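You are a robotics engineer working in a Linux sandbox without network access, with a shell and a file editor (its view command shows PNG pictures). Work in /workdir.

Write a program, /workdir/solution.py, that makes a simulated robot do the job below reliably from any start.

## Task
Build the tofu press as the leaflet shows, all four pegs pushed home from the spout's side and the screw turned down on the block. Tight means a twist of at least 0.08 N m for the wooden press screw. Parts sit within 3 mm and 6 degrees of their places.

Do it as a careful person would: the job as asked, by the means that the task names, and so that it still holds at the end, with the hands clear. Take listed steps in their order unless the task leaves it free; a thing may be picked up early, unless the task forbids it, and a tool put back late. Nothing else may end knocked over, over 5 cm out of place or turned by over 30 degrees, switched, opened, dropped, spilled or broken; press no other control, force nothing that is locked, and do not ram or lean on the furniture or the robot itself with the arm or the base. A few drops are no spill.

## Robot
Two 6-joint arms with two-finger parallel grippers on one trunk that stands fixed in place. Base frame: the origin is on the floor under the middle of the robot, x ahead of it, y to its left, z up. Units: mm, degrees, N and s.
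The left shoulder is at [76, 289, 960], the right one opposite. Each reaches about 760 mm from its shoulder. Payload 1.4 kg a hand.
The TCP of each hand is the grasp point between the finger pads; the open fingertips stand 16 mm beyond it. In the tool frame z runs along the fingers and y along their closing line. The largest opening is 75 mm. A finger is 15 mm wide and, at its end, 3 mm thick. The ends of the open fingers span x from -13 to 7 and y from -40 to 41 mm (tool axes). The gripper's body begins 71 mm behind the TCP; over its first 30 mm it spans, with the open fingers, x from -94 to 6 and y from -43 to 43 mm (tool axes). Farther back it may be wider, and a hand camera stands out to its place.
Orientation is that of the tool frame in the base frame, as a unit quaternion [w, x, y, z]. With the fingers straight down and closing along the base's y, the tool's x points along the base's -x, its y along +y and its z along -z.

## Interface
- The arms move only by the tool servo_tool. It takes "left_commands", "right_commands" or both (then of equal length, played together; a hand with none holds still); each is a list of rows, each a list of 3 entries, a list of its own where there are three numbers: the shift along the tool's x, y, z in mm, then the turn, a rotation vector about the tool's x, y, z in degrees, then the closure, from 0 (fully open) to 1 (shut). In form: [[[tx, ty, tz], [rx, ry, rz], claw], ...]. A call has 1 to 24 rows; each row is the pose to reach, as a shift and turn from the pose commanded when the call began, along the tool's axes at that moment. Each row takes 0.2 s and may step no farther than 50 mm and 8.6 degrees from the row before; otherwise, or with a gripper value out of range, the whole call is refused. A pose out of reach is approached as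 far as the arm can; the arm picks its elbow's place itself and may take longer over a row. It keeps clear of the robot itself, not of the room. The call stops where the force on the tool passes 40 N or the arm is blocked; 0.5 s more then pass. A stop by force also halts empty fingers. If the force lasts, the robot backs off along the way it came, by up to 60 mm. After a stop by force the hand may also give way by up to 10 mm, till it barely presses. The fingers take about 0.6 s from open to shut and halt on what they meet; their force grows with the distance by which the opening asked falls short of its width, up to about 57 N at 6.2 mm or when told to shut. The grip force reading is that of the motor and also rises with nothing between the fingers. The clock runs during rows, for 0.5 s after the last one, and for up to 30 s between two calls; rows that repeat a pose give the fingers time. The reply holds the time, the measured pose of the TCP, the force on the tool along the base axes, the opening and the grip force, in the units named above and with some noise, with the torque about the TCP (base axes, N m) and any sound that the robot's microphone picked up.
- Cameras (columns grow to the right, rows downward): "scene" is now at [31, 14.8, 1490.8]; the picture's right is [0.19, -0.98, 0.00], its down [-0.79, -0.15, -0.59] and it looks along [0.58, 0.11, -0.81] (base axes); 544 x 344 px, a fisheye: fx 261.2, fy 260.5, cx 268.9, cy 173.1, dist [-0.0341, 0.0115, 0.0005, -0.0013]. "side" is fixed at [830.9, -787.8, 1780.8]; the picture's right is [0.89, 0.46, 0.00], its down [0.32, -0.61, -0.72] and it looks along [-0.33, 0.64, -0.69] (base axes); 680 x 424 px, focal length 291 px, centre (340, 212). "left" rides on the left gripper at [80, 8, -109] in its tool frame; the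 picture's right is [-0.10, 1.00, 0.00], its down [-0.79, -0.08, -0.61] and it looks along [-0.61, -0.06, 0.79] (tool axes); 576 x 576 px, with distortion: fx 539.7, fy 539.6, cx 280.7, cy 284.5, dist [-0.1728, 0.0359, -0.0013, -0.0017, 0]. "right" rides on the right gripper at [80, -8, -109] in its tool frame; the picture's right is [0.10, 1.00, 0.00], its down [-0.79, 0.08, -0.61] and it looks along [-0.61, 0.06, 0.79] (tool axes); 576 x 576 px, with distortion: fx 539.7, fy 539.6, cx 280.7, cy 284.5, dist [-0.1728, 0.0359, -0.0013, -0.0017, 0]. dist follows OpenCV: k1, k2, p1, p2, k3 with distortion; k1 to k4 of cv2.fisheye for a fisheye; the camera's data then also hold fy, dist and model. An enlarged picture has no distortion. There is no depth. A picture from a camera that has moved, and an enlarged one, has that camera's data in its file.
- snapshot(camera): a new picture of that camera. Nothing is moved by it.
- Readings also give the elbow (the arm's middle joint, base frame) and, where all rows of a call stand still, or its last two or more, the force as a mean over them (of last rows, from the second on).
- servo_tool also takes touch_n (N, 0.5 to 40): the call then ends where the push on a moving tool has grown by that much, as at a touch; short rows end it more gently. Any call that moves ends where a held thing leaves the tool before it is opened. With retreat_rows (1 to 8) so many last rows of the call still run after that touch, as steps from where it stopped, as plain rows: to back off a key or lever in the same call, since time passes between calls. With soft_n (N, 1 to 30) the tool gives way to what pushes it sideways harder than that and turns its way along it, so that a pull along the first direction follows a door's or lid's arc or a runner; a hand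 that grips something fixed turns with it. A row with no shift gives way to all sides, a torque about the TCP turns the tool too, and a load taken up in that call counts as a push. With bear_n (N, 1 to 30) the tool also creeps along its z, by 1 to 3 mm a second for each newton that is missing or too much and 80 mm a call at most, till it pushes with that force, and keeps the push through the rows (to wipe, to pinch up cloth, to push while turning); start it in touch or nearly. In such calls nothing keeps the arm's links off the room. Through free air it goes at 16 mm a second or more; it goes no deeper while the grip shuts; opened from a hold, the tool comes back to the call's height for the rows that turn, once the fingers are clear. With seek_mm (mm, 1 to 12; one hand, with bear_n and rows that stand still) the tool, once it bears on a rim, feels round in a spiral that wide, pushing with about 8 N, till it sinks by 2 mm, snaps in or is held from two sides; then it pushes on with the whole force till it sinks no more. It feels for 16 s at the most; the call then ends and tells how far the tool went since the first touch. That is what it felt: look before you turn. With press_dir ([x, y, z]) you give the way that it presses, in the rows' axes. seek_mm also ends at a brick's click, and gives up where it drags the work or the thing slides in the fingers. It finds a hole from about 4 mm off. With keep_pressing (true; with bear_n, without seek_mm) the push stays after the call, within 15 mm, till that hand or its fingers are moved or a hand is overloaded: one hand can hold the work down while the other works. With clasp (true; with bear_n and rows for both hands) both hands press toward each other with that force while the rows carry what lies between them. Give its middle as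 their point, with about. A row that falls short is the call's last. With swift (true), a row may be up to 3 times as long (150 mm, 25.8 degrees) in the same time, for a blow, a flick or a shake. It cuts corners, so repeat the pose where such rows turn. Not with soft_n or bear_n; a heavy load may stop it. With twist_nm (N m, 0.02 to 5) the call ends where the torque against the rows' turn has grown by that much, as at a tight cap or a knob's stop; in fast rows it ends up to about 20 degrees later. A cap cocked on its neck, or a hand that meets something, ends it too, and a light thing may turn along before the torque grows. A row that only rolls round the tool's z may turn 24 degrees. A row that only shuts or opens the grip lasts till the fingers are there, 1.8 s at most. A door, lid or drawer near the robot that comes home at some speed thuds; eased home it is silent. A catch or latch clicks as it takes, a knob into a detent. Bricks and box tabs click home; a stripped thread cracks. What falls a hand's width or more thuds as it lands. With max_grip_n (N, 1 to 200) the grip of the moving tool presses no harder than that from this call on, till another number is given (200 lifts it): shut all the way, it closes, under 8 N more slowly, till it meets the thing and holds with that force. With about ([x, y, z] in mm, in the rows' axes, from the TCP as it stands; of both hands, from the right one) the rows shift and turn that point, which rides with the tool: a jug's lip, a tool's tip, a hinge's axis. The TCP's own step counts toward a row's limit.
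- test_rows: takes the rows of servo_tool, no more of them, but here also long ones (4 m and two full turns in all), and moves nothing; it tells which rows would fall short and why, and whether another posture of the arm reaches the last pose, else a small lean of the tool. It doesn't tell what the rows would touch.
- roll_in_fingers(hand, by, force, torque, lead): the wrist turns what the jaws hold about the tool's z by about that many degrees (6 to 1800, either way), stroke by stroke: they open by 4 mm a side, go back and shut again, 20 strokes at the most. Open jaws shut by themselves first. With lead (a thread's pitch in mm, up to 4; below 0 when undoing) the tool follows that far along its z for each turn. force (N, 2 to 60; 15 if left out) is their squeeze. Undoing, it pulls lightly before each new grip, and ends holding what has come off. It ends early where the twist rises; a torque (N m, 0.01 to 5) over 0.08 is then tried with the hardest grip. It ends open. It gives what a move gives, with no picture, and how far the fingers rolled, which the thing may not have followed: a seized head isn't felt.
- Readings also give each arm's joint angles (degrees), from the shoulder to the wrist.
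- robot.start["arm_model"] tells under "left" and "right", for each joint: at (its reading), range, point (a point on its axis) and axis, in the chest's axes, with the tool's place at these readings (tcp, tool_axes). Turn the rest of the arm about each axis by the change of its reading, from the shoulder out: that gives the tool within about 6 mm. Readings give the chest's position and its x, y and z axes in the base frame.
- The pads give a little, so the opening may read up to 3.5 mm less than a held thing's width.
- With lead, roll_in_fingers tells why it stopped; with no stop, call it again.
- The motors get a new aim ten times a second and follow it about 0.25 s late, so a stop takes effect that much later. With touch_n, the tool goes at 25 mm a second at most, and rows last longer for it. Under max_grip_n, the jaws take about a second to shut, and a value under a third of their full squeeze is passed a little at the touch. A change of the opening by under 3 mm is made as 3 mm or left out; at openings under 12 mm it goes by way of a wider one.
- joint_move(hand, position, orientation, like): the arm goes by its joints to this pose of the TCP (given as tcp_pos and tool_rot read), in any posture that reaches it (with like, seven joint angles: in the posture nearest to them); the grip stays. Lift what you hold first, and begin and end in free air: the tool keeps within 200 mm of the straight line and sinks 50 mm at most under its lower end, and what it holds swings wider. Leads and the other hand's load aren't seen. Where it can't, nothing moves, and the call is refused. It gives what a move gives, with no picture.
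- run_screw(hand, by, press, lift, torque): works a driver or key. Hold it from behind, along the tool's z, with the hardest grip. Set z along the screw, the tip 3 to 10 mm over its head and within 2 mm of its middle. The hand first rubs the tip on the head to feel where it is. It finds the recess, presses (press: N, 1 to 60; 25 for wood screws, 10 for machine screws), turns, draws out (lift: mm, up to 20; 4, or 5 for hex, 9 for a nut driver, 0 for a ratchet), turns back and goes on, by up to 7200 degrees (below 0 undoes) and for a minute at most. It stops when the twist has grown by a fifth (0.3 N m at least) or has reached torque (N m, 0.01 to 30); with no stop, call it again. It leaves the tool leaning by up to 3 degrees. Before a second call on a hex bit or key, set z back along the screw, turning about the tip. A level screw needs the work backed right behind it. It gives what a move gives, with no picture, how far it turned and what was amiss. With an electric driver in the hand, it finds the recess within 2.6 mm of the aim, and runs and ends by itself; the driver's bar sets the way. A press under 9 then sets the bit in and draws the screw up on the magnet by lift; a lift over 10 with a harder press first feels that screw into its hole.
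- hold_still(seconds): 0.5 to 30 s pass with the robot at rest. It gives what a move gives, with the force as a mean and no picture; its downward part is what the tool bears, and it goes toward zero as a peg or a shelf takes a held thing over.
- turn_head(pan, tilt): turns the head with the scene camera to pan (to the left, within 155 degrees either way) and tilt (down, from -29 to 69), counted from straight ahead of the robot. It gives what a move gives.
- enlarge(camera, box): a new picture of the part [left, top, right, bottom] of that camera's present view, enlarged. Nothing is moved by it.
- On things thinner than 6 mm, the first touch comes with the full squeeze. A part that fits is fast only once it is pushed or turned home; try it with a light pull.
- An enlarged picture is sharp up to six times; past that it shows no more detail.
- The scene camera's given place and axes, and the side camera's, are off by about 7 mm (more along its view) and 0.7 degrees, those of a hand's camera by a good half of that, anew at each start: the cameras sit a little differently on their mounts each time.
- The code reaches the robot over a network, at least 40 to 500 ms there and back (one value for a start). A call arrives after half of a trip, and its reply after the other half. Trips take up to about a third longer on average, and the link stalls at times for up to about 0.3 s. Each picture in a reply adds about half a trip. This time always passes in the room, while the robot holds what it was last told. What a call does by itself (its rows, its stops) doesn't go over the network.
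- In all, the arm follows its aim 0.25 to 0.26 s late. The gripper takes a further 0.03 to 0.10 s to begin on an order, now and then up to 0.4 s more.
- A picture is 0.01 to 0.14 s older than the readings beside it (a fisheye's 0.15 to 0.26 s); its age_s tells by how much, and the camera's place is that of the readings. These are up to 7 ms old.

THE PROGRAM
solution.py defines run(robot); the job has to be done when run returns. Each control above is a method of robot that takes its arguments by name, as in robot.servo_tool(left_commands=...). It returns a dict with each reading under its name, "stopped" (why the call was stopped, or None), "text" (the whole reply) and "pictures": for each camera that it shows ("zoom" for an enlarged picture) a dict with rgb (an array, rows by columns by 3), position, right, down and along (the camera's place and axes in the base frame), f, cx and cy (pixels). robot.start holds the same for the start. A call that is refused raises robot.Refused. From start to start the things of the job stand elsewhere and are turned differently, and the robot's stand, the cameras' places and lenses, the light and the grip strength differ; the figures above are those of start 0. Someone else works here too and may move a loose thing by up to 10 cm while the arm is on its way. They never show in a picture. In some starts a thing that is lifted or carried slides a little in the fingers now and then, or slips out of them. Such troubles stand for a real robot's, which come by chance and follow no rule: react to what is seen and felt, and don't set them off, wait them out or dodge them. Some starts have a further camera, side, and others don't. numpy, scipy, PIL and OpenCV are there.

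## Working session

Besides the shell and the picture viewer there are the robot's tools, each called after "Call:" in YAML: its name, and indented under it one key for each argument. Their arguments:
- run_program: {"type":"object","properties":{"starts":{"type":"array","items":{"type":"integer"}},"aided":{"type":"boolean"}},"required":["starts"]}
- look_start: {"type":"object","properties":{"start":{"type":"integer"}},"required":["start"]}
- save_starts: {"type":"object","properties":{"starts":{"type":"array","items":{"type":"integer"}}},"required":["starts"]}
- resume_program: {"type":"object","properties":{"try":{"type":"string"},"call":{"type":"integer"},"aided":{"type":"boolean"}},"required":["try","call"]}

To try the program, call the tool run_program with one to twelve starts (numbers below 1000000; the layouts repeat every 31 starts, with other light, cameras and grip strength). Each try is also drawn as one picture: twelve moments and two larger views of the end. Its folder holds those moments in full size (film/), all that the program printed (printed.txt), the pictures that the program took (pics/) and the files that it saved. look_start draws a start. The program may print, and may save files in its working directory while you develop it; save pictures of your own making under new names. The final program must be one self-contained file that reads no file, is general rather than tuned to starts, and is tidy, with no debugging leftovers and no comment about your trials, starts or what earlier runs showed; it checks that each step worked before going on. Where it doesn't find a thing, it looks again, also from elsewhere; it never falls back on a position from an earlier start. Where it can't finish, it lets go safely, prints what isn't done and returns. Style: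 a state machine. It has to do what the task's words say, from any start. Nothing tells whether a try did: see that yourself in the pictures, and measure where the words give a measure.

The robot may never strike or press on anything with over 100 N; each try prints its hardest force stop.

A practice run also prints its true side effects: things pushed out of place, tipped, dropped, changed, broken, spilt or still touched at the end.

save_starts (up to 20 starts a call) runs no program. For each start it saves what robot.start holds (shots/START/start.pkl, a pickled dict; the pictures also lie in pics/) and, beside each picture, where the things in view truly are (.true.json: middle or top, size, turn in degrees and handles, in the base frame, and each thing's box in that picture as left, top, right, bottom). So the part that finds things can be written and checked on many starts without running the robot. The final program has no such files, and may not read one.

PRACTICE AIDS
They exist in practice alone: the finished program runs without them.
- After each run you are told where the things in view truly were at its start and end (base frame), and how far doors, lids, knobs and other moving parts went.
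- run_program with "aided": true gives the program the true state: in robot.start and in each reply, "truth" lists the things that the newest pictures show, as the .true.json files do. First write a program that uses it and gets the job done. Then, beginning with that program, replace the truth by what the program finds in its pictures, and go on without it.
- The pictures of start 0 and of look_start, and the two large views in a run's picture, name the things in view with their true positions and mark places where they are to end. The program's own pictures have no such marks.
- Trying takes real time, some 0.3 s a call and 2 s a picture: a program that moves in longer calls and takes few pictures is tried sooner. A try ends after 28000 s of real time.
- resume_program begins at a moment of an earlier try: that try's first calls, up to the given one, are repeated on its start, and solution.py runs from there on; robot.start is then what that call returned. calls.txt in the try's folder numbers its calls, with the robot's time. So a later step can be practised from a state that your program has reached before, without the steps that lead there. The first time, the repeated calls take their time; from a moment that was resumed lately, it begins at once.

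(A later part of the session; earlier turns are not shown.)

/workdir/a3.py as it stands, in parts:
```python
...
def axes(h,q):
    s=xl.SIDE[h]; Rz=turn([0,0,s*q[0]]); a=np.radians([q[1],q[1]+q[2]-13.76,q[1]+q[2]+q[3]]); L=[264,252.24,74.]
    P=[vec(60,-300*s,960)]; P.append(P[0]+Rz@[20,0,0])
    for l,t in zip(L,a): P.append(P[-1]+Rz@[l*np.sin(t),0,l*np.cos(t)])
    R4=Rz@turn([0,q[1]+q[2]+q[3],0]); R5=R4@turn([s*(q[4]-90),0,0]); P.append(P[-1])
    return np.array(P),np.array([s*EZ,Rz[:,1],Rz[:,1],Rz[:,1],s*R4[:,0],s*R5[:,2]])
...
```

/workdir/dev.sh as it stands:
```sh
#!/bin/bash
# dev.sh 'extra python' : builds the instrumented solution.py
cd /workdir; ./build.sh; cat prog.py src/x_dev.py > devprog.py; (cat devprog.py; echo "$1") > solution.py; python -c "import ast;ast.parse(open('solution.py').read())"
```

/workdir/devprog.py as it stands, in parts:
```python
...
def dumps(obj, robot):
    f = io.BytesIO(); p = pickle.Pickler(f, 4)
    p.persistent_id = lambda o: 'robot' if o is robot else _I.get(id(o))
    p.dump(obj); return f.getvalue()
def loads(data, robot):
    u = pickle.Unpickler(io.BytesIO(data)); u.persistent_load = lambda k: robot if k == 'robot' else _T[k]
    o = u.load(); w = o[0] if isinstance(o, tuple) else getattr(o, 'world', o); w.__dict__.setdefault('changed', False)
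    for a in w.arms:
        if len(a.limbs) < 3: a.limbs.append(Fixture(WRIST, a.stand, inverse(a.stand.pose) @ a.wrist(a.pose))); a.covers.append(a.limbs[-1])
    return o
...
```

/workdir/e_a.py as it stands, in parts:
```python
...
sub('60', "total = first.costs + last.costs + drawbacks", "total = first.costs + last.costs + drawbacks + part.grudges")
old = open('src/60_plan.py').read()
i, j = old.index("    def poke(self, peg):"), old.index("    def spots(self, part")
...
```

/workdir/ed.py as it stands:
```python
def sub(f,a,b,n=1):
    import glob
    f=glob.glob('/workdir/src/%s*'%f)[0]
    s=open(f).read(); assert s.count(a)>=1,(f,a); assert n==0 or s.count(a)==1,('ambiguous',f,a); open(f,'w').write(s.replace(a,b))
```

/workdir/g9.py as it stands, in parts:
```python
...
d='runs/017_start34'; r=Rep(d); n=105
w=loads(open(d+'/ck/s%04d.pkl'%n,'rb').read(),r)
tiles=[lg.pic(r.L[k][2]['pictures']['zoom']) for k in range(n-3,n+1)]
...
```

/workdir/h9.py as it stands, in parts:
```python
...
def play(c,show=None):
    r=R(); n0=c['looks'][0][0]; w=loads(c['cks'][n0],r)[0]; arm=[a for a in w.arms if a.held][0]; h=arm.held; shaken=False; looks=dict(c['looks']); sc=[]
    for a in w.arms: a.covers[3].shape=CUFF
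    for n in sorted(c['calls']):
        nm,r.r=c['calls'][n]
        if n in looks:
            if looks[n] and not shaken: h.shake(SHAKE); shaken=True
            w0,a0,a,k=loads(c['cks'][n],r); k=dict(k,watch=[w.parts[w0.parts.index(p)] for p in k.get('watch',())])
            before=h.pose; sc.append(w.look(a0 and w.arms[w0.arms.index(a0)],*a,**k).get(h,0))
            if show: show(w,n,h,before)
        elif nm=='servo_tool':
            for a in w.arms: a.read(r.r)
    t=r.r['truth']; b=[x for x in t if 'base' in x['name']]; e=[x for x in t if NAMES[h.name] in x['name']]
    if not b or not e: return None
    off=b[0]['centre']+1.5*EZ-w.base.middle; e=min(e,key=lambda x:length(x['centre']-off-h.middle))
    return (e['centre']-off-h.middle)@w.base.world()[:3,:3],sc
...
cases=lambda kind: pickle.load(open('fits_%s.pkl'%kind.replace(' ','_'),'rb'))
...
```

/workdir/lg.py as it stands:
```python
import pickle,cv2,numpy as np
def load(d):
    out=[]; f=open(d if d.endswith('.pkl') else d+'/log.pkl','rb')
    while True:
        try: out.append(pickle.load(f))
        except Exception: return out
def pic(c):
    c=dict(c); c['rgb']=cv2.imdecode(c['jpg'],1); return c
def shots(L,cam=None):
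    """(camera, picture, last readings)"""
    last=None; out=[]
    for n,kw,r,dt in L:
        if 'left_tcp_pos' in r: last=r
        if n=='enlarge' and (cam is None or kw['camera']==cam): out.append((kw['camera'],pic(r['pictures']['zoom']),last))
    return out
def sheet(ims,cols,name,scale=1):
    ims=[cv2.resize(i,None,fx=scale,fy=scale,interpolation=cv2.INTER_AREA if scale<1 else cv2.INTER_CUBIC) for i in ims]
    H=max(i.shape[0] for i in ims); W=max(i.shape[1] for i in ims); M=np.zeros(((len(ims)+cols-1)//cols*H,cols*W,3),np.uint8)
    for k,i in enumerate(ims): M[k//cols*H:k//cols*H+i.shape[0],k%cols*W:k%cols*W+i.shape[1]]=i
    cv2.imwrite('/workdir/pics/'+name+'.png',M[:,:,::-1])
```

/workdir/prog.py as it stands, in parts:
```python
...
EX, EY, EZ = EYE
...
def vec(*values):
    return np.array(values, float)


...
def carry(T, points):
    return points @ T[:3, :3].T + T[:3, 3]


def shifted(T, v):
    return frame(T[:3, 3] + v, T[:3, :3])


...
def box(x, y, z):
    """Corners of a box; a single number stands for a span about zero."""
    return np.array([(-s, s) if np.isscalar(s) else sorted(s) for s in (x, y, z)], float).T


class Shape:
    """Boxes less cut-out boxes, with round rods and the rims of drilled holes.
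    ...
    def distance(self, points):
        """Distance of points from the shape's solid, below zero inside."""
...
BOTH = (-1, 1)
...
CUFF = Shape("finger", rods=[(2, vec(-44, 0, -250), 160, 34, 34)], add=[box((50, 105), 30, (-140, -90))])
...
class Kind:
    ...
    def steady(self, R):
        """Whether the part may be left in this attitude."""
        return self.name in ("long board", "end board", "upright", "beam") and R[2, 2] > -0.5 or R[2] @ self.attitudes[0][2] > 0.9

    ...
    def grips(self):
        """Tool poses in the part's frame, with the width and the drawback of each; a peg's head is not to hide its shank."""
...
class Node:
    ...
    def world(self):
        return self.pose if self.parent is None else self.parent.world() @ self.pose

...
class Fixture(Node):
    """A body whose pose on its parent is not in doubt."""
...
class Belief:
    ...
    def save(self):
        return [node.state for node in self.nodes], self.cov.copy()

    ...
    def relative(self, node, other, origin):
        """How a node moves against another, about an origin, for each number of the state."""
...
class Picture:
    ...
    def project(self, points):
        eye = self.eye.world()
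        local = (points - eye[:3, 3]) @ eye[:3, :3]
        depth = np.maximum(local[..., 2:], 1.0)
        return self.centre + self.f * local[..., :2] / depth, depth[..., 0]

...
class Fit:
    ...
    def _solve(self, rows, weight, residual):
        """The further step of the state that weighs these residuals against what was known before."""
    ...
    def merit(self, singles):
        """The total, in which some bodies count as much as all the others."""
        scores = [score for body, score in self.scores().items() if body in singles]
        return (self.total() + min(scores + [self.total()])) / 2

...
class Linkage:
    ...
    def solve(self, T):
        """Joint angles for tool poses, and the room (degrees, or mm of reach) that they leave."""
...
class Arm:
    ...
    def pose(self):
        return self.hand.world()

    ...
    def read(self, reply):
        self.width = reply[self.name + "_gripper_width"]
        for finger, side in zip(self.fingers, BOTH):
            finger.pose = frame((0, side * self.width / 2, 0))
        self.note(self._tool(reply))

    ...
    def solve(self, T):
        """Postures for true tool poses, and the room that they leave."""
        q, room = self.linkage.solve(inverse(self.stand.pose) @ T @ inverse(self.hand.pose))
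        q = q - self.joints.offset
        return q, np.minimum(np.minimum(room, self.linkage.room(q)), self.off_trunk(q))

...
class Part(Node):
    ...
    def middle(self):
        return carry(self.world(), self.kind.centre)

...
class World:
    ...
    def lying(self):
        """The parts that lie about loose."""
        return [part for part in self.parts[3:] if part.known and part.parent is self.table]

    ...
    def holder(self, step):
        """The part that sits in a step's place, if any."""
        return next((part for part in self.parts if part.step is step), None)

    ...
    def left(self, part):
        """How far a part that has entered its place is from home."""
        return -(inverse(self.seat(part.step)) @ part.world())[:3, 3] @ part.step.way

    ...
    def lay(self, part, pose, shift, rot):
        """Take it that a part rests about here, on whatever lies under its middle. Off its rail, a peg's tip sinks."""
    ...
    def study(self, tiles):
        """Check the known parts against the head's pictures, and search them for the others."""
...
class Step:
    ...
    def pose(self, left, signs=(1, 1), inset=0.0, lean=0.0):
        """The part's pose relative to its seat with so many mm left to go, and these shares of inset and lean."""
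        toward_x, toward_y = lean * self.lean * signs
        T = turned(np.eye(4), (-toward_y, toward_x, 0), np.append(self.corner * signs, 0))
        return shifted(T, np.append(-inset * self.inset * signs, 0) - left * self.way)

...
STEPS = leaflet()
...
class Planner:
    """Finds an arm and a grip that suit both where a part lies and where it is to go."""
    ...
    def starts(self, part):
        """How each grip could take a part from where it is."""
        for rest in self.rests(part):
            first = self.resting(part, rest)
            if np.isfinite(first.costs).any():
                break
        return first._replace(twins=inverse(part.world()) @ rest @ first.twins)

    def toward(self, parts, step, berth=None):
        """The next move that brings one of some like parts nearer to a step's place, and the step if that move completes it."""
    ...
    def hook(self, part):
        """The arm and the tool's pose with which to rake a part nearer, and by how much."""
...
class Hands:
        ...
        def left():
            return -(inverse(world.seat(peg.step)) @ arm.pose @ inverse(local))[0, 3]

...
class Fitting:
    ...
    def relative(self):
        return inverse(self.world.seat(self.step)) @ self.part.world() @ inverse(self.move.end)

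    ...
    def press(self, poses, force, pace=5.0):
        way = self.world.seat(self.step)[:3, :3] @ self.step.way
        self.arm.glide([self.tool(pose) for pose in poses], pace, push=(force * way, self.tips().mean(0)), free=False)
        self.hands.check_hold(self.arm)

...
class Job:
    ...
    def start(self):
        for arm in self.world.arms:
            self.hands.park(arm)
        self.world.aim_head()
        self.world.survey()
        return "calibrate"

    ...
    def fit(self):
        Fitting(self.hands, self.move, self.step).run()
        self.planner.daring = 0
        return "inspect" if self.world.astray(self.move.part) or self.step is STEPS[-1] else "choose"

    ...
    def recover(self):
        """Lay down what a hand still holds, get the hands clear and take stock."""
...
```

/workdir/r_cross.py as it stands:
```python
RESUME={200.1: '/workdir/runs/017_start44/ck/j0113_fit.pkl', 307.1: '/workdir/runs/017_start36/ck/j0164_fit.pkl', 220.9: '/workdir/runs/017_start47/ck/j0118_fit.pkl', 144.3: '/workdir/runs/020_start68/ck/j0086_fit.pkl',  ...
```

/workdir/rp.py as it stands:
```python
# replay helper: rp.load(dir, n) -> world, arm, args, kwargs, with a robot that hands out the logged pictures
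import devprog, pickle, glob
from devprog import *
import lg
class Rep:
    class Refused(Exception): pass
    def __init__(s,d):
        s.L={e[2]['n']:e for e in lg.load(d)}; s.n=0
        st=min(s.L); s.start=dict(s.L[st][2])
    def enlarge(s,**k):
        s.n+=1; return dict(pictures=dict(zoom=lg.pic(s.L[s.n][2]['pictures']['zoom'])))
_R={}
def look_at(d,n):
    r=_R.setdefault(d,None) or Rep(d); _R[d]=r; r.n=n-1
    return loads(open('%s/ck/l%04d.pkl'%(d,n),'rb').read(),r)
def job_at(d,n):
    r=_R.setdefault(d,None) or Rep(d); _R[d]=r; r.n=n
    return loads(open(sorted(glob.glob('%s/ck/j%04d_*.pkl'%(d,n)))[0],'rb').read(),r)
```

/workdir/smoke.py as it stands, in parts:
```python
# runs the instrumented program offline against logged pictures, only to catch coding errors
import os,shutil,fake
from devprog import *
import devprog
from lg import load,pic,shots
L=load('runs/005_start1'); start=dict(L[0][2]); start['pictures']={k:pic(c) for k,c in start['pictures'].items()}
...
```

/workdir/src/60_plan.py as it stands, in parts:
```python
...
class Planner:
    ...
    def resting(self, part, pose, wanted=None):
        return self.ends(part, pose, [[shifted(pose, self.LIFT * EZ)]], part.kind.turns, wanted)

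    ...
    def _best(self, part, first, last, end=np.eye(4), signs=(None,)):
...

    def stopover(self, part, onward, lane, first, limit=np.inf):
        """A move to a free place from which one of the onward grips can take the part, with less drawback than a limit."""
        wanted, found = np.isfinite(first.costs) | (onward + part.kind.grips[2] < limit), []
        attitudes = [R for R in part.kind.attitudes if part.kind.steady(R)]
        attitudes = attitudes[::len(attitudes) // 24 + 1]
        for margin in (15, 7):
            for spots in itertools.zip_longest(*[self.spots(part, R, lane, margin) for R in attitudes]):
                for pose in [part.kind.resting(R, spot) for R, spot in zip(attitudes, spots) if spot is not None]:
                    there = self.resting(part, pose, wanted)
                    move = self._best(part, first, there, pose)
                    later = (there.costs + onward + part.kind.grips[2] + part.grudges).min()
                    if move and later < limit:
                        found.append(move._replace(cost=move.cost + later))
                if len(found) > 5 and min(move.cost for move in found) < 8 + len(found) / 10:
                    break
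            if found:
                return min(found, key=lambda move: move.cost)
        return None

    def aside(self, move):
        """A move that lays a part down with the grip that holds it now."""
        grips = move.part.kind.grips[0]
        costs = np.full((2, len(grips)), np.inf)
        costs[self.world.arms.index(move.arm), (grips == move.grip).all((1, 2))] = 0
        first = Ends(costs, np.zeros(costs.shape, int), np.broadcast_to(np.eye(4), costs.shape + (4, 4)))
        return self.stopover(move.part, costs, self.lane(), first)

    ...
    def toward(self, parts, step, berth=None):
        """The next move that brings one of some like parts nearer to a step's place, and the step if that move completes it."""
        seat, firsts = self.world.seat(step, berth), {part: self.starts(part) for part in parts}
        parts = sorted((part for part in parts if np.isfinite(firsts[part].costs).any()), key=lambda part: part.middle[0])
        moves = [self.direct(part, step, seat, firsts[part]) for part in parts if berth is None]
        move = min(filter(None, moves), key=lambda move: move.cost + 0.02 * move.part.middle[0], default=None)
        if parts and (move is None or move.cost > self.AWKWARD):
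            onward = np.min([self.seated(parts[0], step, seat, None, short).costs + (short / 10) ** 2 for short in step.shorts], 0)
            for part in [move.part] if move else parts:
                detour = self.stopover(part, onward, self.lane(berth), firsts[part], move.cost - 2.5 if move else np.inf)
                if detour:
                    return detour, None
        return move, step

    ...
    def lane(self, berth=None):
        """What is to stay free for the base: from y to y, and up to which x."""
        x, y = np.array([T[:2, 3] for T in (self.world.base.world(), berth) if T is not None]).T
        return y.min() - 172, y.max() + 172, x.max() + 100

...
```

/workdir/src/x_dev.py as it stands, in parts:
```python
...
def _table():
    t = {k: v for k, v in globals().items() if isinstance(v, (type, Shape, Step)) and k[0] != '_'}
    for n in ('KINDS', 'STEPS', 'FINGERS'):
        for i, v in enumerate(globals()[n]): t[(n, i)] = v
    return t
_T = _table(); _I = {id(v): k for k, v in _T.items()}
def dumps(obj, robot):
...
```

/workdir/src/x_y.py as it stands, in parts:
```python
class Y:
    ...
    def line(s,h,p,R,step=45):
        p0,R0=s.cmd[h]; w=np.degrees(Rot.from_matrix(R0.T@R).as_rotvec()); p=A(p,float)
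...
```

View /workdir/pics/m.png

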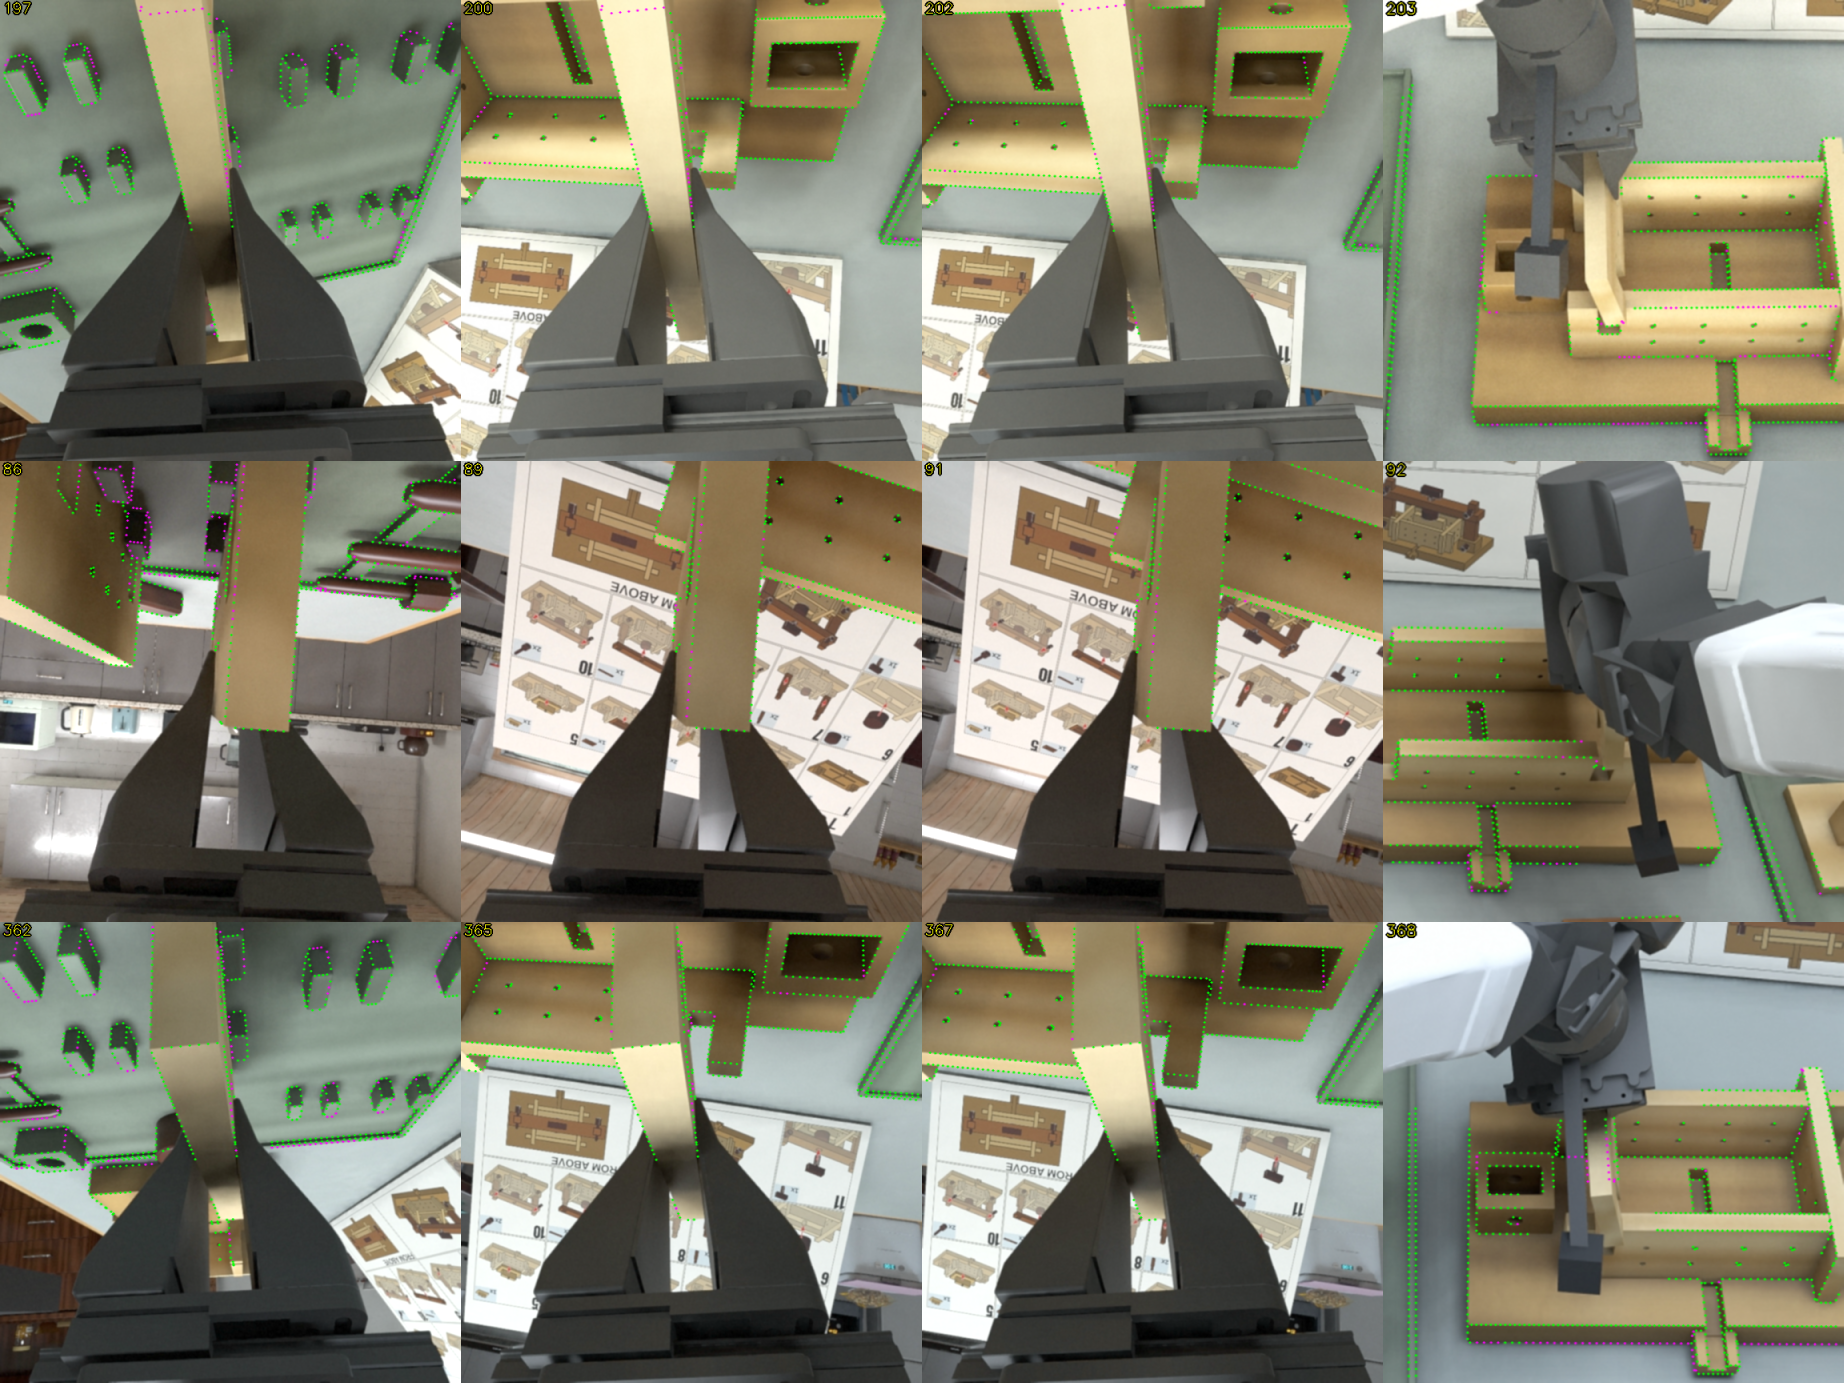

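```bash
cd /workdir; export OMP_NUM_THREADS=1; cat > i2.py <<'E'
from h9 import *
ims=[]
old=World.picture
def pic(w,*a):
    w.pic=old(w,*a); return w.pic
World.picture=pic
def show2(w,n,h,before):
    if w.pic.eye is w.head:
        im=np.clip(w.pic.rgb,0,255).astype(np.uint8); arm=[a for a in w.arms if a.held][0]
        for T,b,col in ((arm.eye.world(),box(12,12,(-24,0)),(255,0,0)),(arm.pose,box((-10,85),(arm.mount[1,3]-4,arm.mount[1,3]+4),(-122,-114)),(0,255,0))):
            P=w.pic.project(carry(T,np.array(list(itertools.product(*b.T)))))[0]
            for i,j in itertools.combinations(range(8),2):
                if bin(i^j).count('1')==1: cv2.line(im,tuple(P[i].astype(int).tolist()),tuple(P[j].astype(int).tolist()),col,1)
        ims.append(cv2.resize(im,(576,576)))
for c in cases('end board')[:5]+[c for c in cases('end board') if (c['d'][5:8]+c['d'][-2:],c['looks'][0][0]) in (('02068',86),('02080',362),('02063',197))]: play(c,show2)
lg.sheet(ims,4,'m',0.75)
E
python i2.py
```

```text
(no output)
```

View /workdir/pics/m.png

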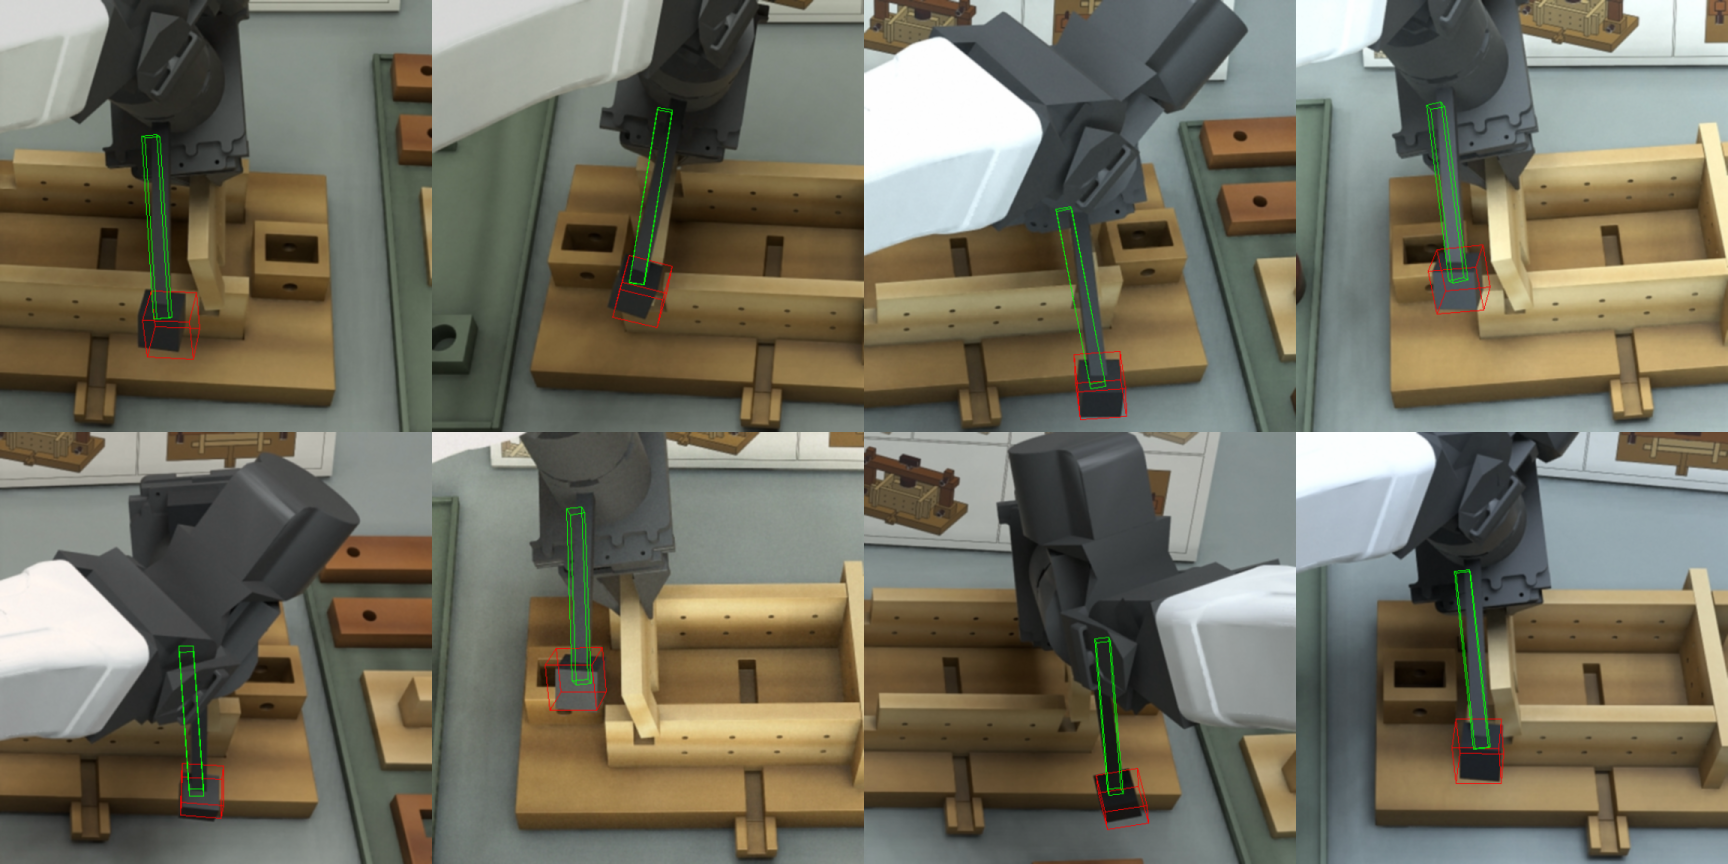

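```bash
cd /workdir; export OMP_NUM_THREADS=1; cat > e_k.py <<'E'
from ed import sub
sub('20','''CUFF = Shape("finger", rods=[(2, vec(-44, 0, -250), 160, 34, 34)], add=[box((50, 105), 30, (-140, -90))])
''','''CUFFS = {side: Shape("finger", rods=[(2, vec(-44, 0, -250), 160, 34, 34)],
                     add=[box((-10, 35), (4 * side, -8 * side), (-123, -113)), box((35, 72), (0, -12 * side), (-123, -113)),
                          box((72, 102), (5 * side, -22 * side), (-134, -104))]) for side in BOTH}
''')
sub('40','Fixture(CUFF, self.hand)','Fixture(CUFFS[side], self.hand)')
sub('30','''    def _solve(self, rows, weight, residual):
        """The further step of the state that weighs these residuals against what was known before."""
        used = np.flatnonzero(np.abs(rows).sum(0) > 1e-9)
        rows, cov = rows[:, used], self.belief.cov
        information = rows.T @ (rows * weight[:, None])
''','''    def _solve(self, rows, weight, residual, held):
        """The further step of the state that weighs these residuals against what was known before.

        The edges of a held part may all be found a little too far out or in, which is not to pass for its distance.
        """
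        used = np.flatnonzero(np.abs(rows).sum(0) > 1e-9)
        rows, cov, shared = rows[:, used], self.belief.cov, weight * held
        weighted = rows * weight[:, None] - np.outer(shared, shared @ rows) / (shared.sum() + self.SWELL ** -2)
        information = rows.T @ weighted
''')
sub('30','''spread @ (rows.T @ (weight * residual) + information''','''spread @ (weighted.T @ residual + information''')
sub('30','''self.PIXEL ** 2, residual)''','''self.PIXEL ** 2, residual, held)''')
sub('30','''            step = np.zeros(len(self.moved))
''','''            step, held = np.zeros(len(self.moved)), np.array([body.carried for body in self.bodies])[marks.owner]
''')
sub('30','PIXEL = 2.5','PIXEL, SWELL = 2.5, 1.0')
sub('30','''(degrees) in its parent's axes."""
''','''(degrees) in its parent's axes."""
    carried = False
''')
sub('30','''    def keep(self):''','''    def surprise(self):
        """The squared number of standard deviations by which the fit has moved the belief."""
        return self.moved @ np.linalg.solve(self.belief.cov + 1e-6 * np.eye(len(self.moved)), self.moved)

    def keep(self):''')
sub('55','''            if fit.merit(singles) - 0.06 * wide > best[0]:
                best = fit.merit(singles) - 0.06 * wide, fit, self.belief.save()
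''','''            merit = fit.merit(singles) - 0.06 * wide - min(self.SURPRISE * fit.surprise(), 0.06)
            if merit > best[0]:
                best = merit, fit, self.belief.save()
''')
sub('55','SEEN, SURE = 0.36, 0.52','SEEN, SURE, SURPRISE = 0.36, 0.52, 0.002')
E
python e_k.py; ./dev.sh ''; cat >> src/x_dev.py <<'E'
E
python - <<'E'
s=open('/workdir/src/x_dev.py').read()
s=s.replace("_T = _table(); _I = {id(v): k for k, v in _T.items()}","_T = _table(); _I = {id(v): k for k, v in _T.items()}; _T['CUFF'] = CUFFS[1]")
s=s.replace("    for a in w.arms:\n        if len(a.limbs)","    for a in w.arms:\n        a.covers[3].shape = CUFFS[a.side]\n        if len(a.limbs)")
open('/workdir/src/x_dev.py','w').write(s)
s=open('/workdir/h9.py').read()
s=s.replace("    for a in w.arms: a.covers[3].shape=CUFF\n","    w.rng=np.random.default_rng(SEED)\n").replace("SHAKE=[","import os\nSEED=0\nexec(os.environ.get('X',''))\nSHAKE=[")
open('/workdir/h9.py','w').write(s)
E
./dev.sh ''; t(){ X="$1" python h9.py 'end board' | sed "s/^/$1 /"; }
(t 'Fit.SWELL=.001;World.SURPRISE=0'; t 'Fit.SWELL=.001'; t 'Fit.SWELL=.001;World.SURPRISE=0;SEED=1' ) > o1.txt 2>&1 & (t 'World.SURPRISE=0'; t 'pass'; t 'Fit.SWELL=2') > o2.txt 2>&1; wait; cat o1.txt o2.txt
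```

```text
Fit.SWELL=.001;World.SURPRISE=0 end board  77 mean [ 0.3 -0.1 -0.6] sd [1.1 0.5 0.8] n>2.5 [2 0 1] worst [('01645', 134, [5.0, 0.4, 0.5]), ('01638', 133, [0.2, -1.0, -5.3]), ('02080', 362, [3.4, -0.3, -2.2])]
Fit.SWELL=.001 end board  77 mean [ 0.3 -0.1 -0.6] sd [1.1 0.5 0.8] n>2.5 [2 0 1] worst [('01645', 134, [5.0, 0.4, 0.5]), ('01638', 133, [0.2, -1.0, -5.3]), ('02080', 362, [3.4, -0.3, -2.2])]
Fit.SWELL=.001;World.SURPRISE=0;SEED=1 end board  77 mean [ 0.3 -0.1 -0.6] sd [1.1 0.5 0.8] n>2.5 [2 0 1] worst [('01645', 134, [5.0, 0.4, 0.5]), ('01638', 133, [0.2, -1.0, -5.3]), ('02080', 362, [3.4, -0.3, -2.2])]
World.SURPRISE=0 end board  77 mean [ 0.1  0.  -0.3] sd [1.  0.4 0.6] n>2.5 [2 0 0] worst [('01636', 164, [-2.6, 0.0, 0.1]), ('02080', 362, [2.3, 0.2, -1.6]), ('01638', 168, [-2.5, -0.1, -0.2])]
pass end board  77 mean [ 0.1  0.  -0.3] sd [1.  0.4 0.6] n>2.5 [2 0 0] worst [('01636', 164, [-2.6, 0.0, 0.1]), ('02080', 362, [2.3, 0.2, -1.6]), ('01638', 168, [-2.5, -0.1, -0.2])]
Fit.SWELL=2 end board  77 mean [-0.   0.  -0.3] sd [1.  0.5 0.9] n>2.5 [1 0 1] worst [('01638', 133, [0.4, -1.1, -6.0]), ('01636', 164, [-2.7, 0.1, 0.1]), ('01637', 266, [2.1, 0.9, -1.0])]
```

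```bash
cd /workdir; export OMP_NUM_THREADS=1; cat > e_l.py <<'E'
from ed import sub
sub('30','''    def surprise(self):
        """The squared number of standard deviations by which the fit has moved the belief."""
        return self.moved @ np.linalg.solve(self.belief.cov + 1e-6 * np.eye(len(self.moved)), self.moved)

''','')
sub('55','''            merit = fit.merit(singles) - 0.06 * wide - min(self.SURPRISE * fit.surprise(), 0.06)
''','''            merit = fit.merit(singles) - 0.06 * wide
''')
sub('55','SEEN, SURE, SURPRISE = 0.36, 0.52, 0.002','SEEN, SURE = 0.36, 0.52')
sub('70','''        for peck in range(16):
            spot = flat * self.world.rng.normal(0, 0.5 + 0.08 * peck, 3) * (peck > 0)
            self.press([shifted(step.pose(step.crossing + up), spot - error + drift * max(-up - 0.5, 0))
                        for up in (4, 3, -0.5, -6.5)], 0, 3)
            if self.left() < step.crossing - 3.5:
                return True
            error = np.clip(error + 0.6 * flat * (self.relative()[:3, 3] - spot), -4, 4)
            if peck % 4 == 3:
''','''        for peck, side in enumerate((0, 0, -1, 1, -1.8, 1.8, -0.5, 0.5, -2.6, 2.6, -3.4, 3.4, -4.2, 4.2, -5, 5)):
            spot = vec(side, self.world.rng.normal(0, 0.4), 0)
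            poses = [shifted(step.pose(step.crossing - down), spot - error + drift * np.clip(down - 0.5, 0, 6))
                     for down in (-4, -3, 0.5, 6.5, 11)]
            self.press(poses[:-1], 0, 3)
            if self.left() < step.crossing - 3.5:
                self.press(poses[-1:], 0, 3)
                if self.left() < step.crossing - 7.5:
                    return True
            else:
                error = np.clip(error + 0.6 * flat * (self.relative()[:3, 3] - spot), -4, 4)
            if peck % 4 == 3:
''')
E
python e_l.py; ./dev.sh '';  (python h9.py 'long board' upright screw > o1.txt 2>&1 & python h9.py peg beam lid > o2.txt 2>&1; wait); cat o1.txt o2.txt
```

```text
long board 81 mean [ 0.1 -0.  -0.3] sd [0.6 0.9 0.5] n>2.5 [0 1 1] worst [('01639', 85, [2.4, 6.4, 0.7]), ('01635', 131, [1.8, -0.5, -3.5]), ('02071', 175, [-0.0, 2.0, -0.4])]
upright    61 mean [-1.3 -0.3 -0.2] sd [1.3 0.6 0.4] n>2.5 [5 0 0] worst [('01742', 378, [-4.7, 0.4, -0.1]), ('01637', 465, [1.2, 0.3, -1.1]), ('01636', 295, [-4.1, -0.5, -0.3])]
screw      26 mean [-3.1  0.1  1. ] sd [1.8 1.7 1. ] n>2.5 [4 3 1] worst [('02073', 520, [-8.8, -1.1, -2.7]), ('01733', 498, [1.2, -0.8, 0.1]), ('01739', 500, [-2.4, -3.3, 1.4])]
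peg        122 mean [-0.  -0.3 -0.6] sd [1.6 0.8 1.1] n>2.5 [16  2 10] worst [('01637', 557, [2.7, -5.1, -4.5]), ('01638', 751, [4.7, 0.4, -2.7]), ('01645', 524, [3.6, 3.3, -1.1])]
beam       27 mean [-0.2 -0.2 -0.4] sd [0.4 0.8 0.6] n>2.5 [0 0 0] worst [('01641', 597, [0.3, 0.7, -2.4]), ('02068', 601, [0.3, 1.7, -0.7]), ('01635', 453, [-0.5, 1.5, 0.4])]
lid        31 mean [-0.3 -0.4  0. ] sd [0.5 0.5 0.4] n>2.5 [0 0 0] worst [('01638', 240, [-1.4, -0.4, -0.7]), ('01643', 211, [-1.1, -0.8, 0.8]), ('02078', 201, [-0.6, 0.7, 0.4])]
```

```bash
cd /workdir; export OMP_NUM_THREADS=1; cat ft.sh; cat > i3.py <<'E'
from rp import *
import lg,time
job=job_at('runs/020_start79',310); w=job.world
part=max([p for p in w.lying() if p.name=='upright'],key=lambda p:p.middle[0]); h=job.planner.hook(part); print('79 hook',h and (h[0].name,h[2][:3,2],h[3]))
for d in ('020_start66','020_start71'):
    d='runs/'+d; r=Rep(d); ns=sorted(int(f[-8:-4]) for f in glob.glob(d+'/ck/s*.pkl')); n=[k for k in ns if k>(190 if '66' in d else 238)][0]
    job=job_at(d,max(k for k in (int(f.split('/j')[1][:4]) for f in glob.glob(d+'/ck/j*recover.pkl')) if k<n)); w=loads(open(d+'/ck/s%04d.pkl'%n,'rb').read(),r)
    w.study([lg.pic(r.L[k][2]['pictures']['zoom']) for k in range(n-3,n+1)]); P=Planner(w)
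    parts=[p for p in w.lying() if p.name=='end board']; print(d,n,[(p.middle-w.table.pose[2,3]*EZ,p.world()[2,:3]) for p in parts])
    step=next(s for s in STEPS if not w.holder(s))
    for P.daring in (0,1,2):
        t=time.time(); m,s=P.toward(parts,step); print(P.daring,m and (m.cost,m.arm.name,m.width,(m.part.world()@m.start@m.grip)[:3,2],m.end[:3,3],m.end[2,:3]),s and STEPS.index(s),'hook',bool(P.hook(parts[0])),'%.0fs'%(time.time()-t))
        if m: break
E
python i3.py
```

```text
#!/bin/bash
./build.sh; export OMP_NUM_THREADS=1; timeout -s INT 500 python -u fake.py 1 3 6 7 8 9 > o1.txt 2>&1 & timeout -s INT 500 python -u fake.py 10 11 13 15 16 4 >o2.txt 2>&1; wait
cat o1.txt o2.txt | awk '/cost +[0-5]\./ && !/(upright|peg|board).*ASIDE/ {next} /RAKE right upright|Not done: screw not tight/ {next} {print}' | cut -c1-150
79 hook ('right', array([ 0.8,  0. , -0.6]), array([-116. ,   -0.2,   -0. ]))
runs/020_start66 192 [(array([528.9, 374.7,  27.1]), array([ 0.,  1., -0.]))]
0 None 3 hook False 13s
1 None 3 hook False 12s
2 None 3 hook False 13s
runs/020_start71 243 [(array([578.3, 313.3,  27. ]), array([0., 1., 0.]))]
0 None 3 hook False 10s
1 None 3 hook False 10s
2 None 3 hook False 12s
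```

```bash
cd /workdir; export OMP_NUM_THREADS=1; cat > i4.py <<'E'
from rp import *
import lg,time
for d,n in (('020_start66',192),('020_start71',243)):
    d='runs/'+d; r=Rep(d); w=loads(open(d+'/ck/s%04d.pkl'%n,'rb').read(),r)
    w.study([lg.pic(r.L[k][2]['pictures']['zoom']) for k in range(n-3,n+1)]); P=Planner(w); open('w_%s.pkl'%d[-2:],'wb').write(dumps(w,r))
    p=[p for p in w.lying() if p.name=='end board'][0]; print(p.world()[:3,:3]*10, p.middle)
    f=P.starts(p); G,W,D=p.kind.grips
    for k,g in np.argwhere(np.isfinite(f.costs))[::3]: print(k,W[g],G[g][:3,3],G[g][:3,2],G[g][:3,0],'%.1f'%f.costs[k,g])
print(); 
for g in np.flatnonzero((W==17.3)&(G[:,1,2]>0.1)): print(G[g][:3,3],G[g][:3,2],G[g][:3,0])
E
python i4.py | cut -c1-100 | head -90
```

```text
[[ -0.1  -0.1 -10. ]
 [-10.    0.    0.1]
 [  0.   10.   -0.1]] [528.9 374.7 768.6]
0 17.3 [61.4  0.  12. ] [ 0. -1.  0.] [-0.  0.  1.] 1.2
0 17.3 [61.4  0.  12. ] [ 0.  -1.  -0.2] [ 0.  -0.2  1. ] 0.8
0 17.3 [61.4  0.  12. ] [ 0.  -0.9 -0.3] [ 0.  -0.3  0.9] 0.9
0 17.3 [61.4  0.  12. ] [ 0.  -0.9 -0.5] [ 0.  -0.5  0.9] 0.8
0 17.3 [61.4  0.  12. ] [ 0.  -0.8 -0.6] [ 0.  -0.6  0.8] 0.5
0 17.3 [61.4  0.  12. ] [ 0.   0.8 -0.6] [-0.   0.6  0.8] 0.6
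0 17.3 [61.4  0.  12. ] [ 0.   0.9 -0.5] [-0.   0.5  0.9] 1.0
0 17.3 [61.4  0.  12. ] [ 0.   0.9 -0.3] [-0.   0.3  0.9] 1.1
0 17.3 [61.4  0.  12. ] [ 0.   1.  -0.2] [-0.   0.2  1. ] 1.0
0 60.0 [-7.1 -8.4 30. ] [0.6 0.8 0. ] [ 0.8 -0.6  0. ] 1.8
0 60.0 [-2.1 -5.6 30. ] [0.3 0.9 0. ] [ 0.9 -0.3  0. ] 1.4
0 60.0 [ -1.9 -10.8  30. ] [0.2 1.  0. ] [ 1.  -0.2  0. ] 0.0
0 60.0 [ 0.  0. 30.] [-0.2  1.   0. ] [ 1.   0.2 -0. ] 1.7
0 60.0 [ 0.  0. 30.] [-0.3  0.9  0. ] [ 0.9  0.3 -0. ] 2.3
0 60.0 [ 0.  0. 30.] [-0.5  0.9  0. ] [ 0.9  0.5 -0. ] 3.5
0 60.0 [ 3.   5.2 30. ] [-0.5 -0.9  0. ] [-0.9  0.5  0. ] 2.1
0 60.0 [ 3.8 10.3 30. ] [-0.3 -0.9  0. ] [-0.9  0.3  0. ] 0.0
0 60.0 [ 0.  6. 30.] [-0. -1.  0.] [-1.  0.  0.] 0.0
0 60.0 [-1.   5.9 30. ] [ 0.2 -1.   0. ] [-1.  -0.2  0. ] 0.0
0 60.0 [-2.1  5.6 30. ] [ 0.3 -0.9  0. ] [-0.9 -0.3  0. ] 1.1
0 60.0 [-3.   5.2 30. ] [ 0.5 -0.9  0. ] [-0.9 -0.5  0. ] 2.3
0 60.0 [-7.1 -8.4 30. ] [0.6 0.8 0. ] [-0.8  0.6  0. ] 0.0
0 60.0 [-5.5 -9.5 30. ] [0.5 0.9 0. ] [-0.9  0.5  0. ] 0.0
0 60.0 [ -3.8 -10.3  30. ] [0.3 0.9 0. ] [-0.9  0.3  0. ] 0.0
0 60.0 [ -1.9 -10.8  30. ] [0.2 1.  0. ] [-1.   0.2  0. ] 0.0
0 60.0 [ -0. -11.  30.] [0. 1. 0.] [-1.  0.  0.] 0.0
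0 60.0 [  1.9 -10.8  30. ] [-0.2  1.   0. ] [-1.  -0.2  0. ] 0.0
0 60.0 [ 0.  0. 30.] [-0.6 -0.8  0. ] [ 0.8 -0.6  0. ] 1.1
0 60.0 [ 0.  0. 30.] [-0.5 -0.9  0. ] [ 0.9 -0.5  0. ] 1.1
0 60.0 [ 0.  0. 30.] [-0.3 -0.9  0. ] [ 0.9 -0.3  0. ] 1.2
0 60.0 [ 0.  0. 30.] [-0.2 -1.   0. ] [ 1.  -0.2  0. ] 1.0
0 60.0 [ 0.  0. 30.] [-0. -1.  0.] [ 1. -0.  0.] 1.0
0 60.0 [ 0.  0. 30.] [ 0.2 -1.   0. ] [ 1.   0.2 -0. ] 2.0
0 60.0 [-2.1  5.6 30. ] [ 0.3 -0.9  0. ] [ 0.9  0.3 -0. ] 0.8
[[ 0.3 -0.1 10. ]
 [10.  -0.  -0.3]
 [ 0.  10.   0.1]] [578.3 313.3 766.5]
0 17.3 [61.4 -5.9 11. ] [0.  1.  0.2] [ 0.   0.2 -1. ] 0.0
0 17.3 [ 61.4 -10.3   8.2] [0.  0.9 0.3] [ 0.   0.3 -0.9] 0.0
0 17.3 [61.4 -9.5  6.5] [0.  0.9 0.5] [ 0.   0.5 -0.9] 0.0
0 17.3 [61.4 -8.4  4.9] [0.  0.8 0.6] [ 0.   0.6 -0.8] 0.0
0 17.3 [61.4  8.4  4.9] [ 0.  -0.8  0.6] [ 0.  -0.6 -0.8] 0.0
0 17.3 [61.4  9.5  6.5] [ 0.  -0.9  0.5] [ 0.  -0.5 -0.9] 0.0
0 17.3 [61.4  5.9 11. ] [ 0.  -1.   0.2] [ 0.  -0.2 -1. ] 0.0
0 60.0 [ 1.  -5.9 30. ] [-0.2  1.   0. ] [ 1.   0.2 -0. ] 2.1
0 60.0 [ 0. 11. 30.] [-0. -1.  0.] [-1.  0.  0.] 2.2
0 60.0 [-3.8 10.3 30. ] [ 0.3 -0.9  0. ] [-0.9 -0.3  0. ] 1.9
0 60.0 [ -0. -11.  30.] [0. 1. 0.] [-1.  0.  0.] 1.6
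0 60.0 [ 1.9 10.8 30. ] [-0.2 -1.   0. ] [ 1.  -0.2  0. ] 1.9
0 60.0 [-1.9 10.8 30. ] [ 0.2 -1.   0. ] [ 1.   0.2 -0. ] 1.8

[ 61.4 -11.   12. ] [0. 1. 0.] [ 0.  0. -1.]
[61.4 -5.9 11. ] [0.  1.  0.2] [ 0.   0.2 -1. ]
[ 61.4 -10.8  10.1] [0.  1.  0.2] [ 0.   0.2 -1. ]
[61.4 -5.6  9.9] [0.  0.9 0.3] [ 0.   0.3 -0.9]
[ 61.4 -10.3   8.2] [0.  0.9 0.3] [ 0.   0.3 -0.9]
[61.4  0.  12. ] [0.  0.9 0.5] [ 0.   0.5 -0.9]
[61.4 -5.2  9. ] [0.  0.9 0.5] [ 0.   0.5 -0.9]
[61.4 -9.5  6.5] [0.  0.9 0.5] [ 0.   0.5 -0.9]
[61.4  0.  12. ] [0.  0.8 0.6] [ 0.   0.6 -0.8]
[61.4 -4.6  8.1] [0.  0.8 0.6] [ 0.   0.6 -0.8]
[61.4 -8.4  4.9] [0.  0.8 0.6] [ 0.   0.6 -0.8]
[61.4  0.  12. ] [0.  0.6 0.8] [ 0.   0.8 -0.6]
[61.4 -3.9  7.4] [0.  0.6 0.8] [ 0.   0.8 -0.6]
[61.4 -7.1  3.6] [0.  0.6 0.8] [ 0.   0.8 -0.6]
[61.4  0.  12. ] [0.  0.5 0.9] [ 0.   0.9 -0.5]
[61.4 -3.   6.8] [0.  0.5 0.9] [ 0.   0.9 -0.5]
[61.4 -5.5  2.5] [0.  0.5 0.9] [ 0.   0.9 -0.5]
[61.4  0.  12. ] [0.  0.3 0.9] [ 0.   0.9 -0.3]
[61.4 -2.1  6.4] [0.  0.3 0.9] [ 0.   0.9 -0.3]
[61.4 -3.8  1.7] [0.  0.3 0.9] [ 0.   0.9 -0.3]
[61.4  0.  12. ] [0.  0.2 1. ] [ 0.   1.  -0.2]
[61.4 -1.   6.1] [0.  0.2 1. ] [ 0.   1.  -0.2]
[61.4 -1.9  1.2] [0.  0.2 1. ] [ 0.   1.  -0.2]
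[61.4  0.  12. ] [0. 1. 0.] [0. 0. 1.]
[61.4 -6.  12. ] [0. 1. 0.] [0. 0. 1.]
[ 61.4 -11.   12. ] [0. 1. 0.] [0. 0. 1.]
[61.4  0.  12. ] [0.  1.  0.2] [ 0.  -0.2  1. ]
[61.4 -5.9 11. ] [0.  1.  0.2] [ 0.  -0.2  1. ]
[ 61.4 -10.8  10.1] [0.  1.  0.2] [ 0.  -0.2  1. ]
[61.4  0.  12. ] [0.  0.9 0.3] [ 0.  -0.3  0.9]
[61.4 -5.6  9.9] [0.  0.9 0.3] [ 0.  -0.3  0.9]
[ 61.4 -10.3   8.2] [0.  0.9 0.3] [ 0.  -0.3  0.9]
[61.4  0.  12. ] [0.  0.9 0.5] [ 0.  -0.5  0.9]
[61.4 -5.2  9. ] [0.  0.9 0.5] [ 0.  -0.5  0.9]
[61.4 -9.5  6.5] [0.  0.9 0.5] [ 0.  -0.5  0.9]
[61.4  0.  12. ] [0.  0.8 0.6] [ 0.  -0.6  0.8]
```

```bash
cd /workdir; export OMP_NUM_THREADS=1; cat > e_m.py <<'E'
from ed import sub
s=open('src/60_plan.py').read()
a=s.index('    def stopover(self'); b=s.index('    def aside(self')
s=s[:a]+'''    def places(self, part, lane, margin):
        """Free poses in which a part could be laid down, in rounds over its steady attitudes, the handiest first."""
        attitudes = [R for R in part.kind.attitudes if part.kind.steady(R)]
        attitudes = attitudes[::len(attitudes) // 24 + 1]
        for spots in itertools.zip_longest(*[self.spots(part, R, lane, margin) for R in attitudes]):
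            yield [part.kind.resting(R, spot) for R, spot in zip(attitudes, spots) if spot is not None]

    def stopover(self, part, onward, lane, first, limit=np.inf):
        """A move to a free place from which one of the onward grips can take the part, with less drawback than a limit."""
        wanted, found = np.isfinite(first.costs) | (onward + part.kind.grips[2] < limit), []
        for margin in (15, 7):
            for poses in self.places(part, lane, margin):
                for pose in poses:
                    there = self.resting(part, pose, wanted)
                    move = self._best(part, first, there, pose)
                    later = (there.costs + onward + part.kind.grips[2] + part.grudges).min()
                    if move and later < limit:
                        found.append(move._replace(cost=move.cost + later))
                if len(found) > 5 and min(move.cost for move in found) < 8 + len(found) / 10:
                    break
            if found:
                return min(found, key=lambda move: move.cost)
        return None

    def relay(self, part, onward, lane):
        """For each arm and grip, the least drawback of laying a part where one of the onward grips can take it."""
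        theres = [self.resting(part, pose).costs for poses in self.places(part, lane, 15) for pose in poses]
        return np.min([there + (there + onward + part.kind.grips[2]).min() for there in theres] + [onward], 0)

'''+s[b:]
open('src/60_plan.py','w').write(s)
sub('60','''            for part in [move.part] if move else parts:
                detour = self.stopover(part, onward, self.lane(berth), firsts[part], move.cost - 2.5 if move else np.inf)
                if detour:
''','''            lane, limit = self.lane(berth), move.cost - 2.5 if move else np.inf
            for twice, part in [(False, move.part)] if move else itertools.product((False, True), parts):
                detour = self.stopover(part, self.relay(part, onward, lane) if twice else onward, lane, firsts[part], limit)
                if detour:
''')
E
python e_m.py; ./dev.sh ''; cat > i5.py <<'E'
from rp import *
import time
for d in ('66','71'):
    w=loads(open('w_%s.pkl'%d,'rb').read(),None); P=Planner(w); step=next(s for s in STEPS if not w.holder(s))
    parts=[p for p in w.lying() if p.name=='end board']
    for k in range(5):
        t=time.time(); m,s=P.toward(parts,step)
        print(d,m and ('%.1f'%m.cost,m.arm.name,m.width,(m.part.world()@m.start@m.grip)[:3,2],(m.end@m.grip)[:3,2],m.end[:3,3],m.end[2,:3]),s and STEPS.index(s),'%.0fs'%(time.time()-t))
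        if not m or s: break
        w.lay(m.part,m.end,1,1)
E
python i5.py
```

```text
66 None 3 39s
71 None 3 41s
```

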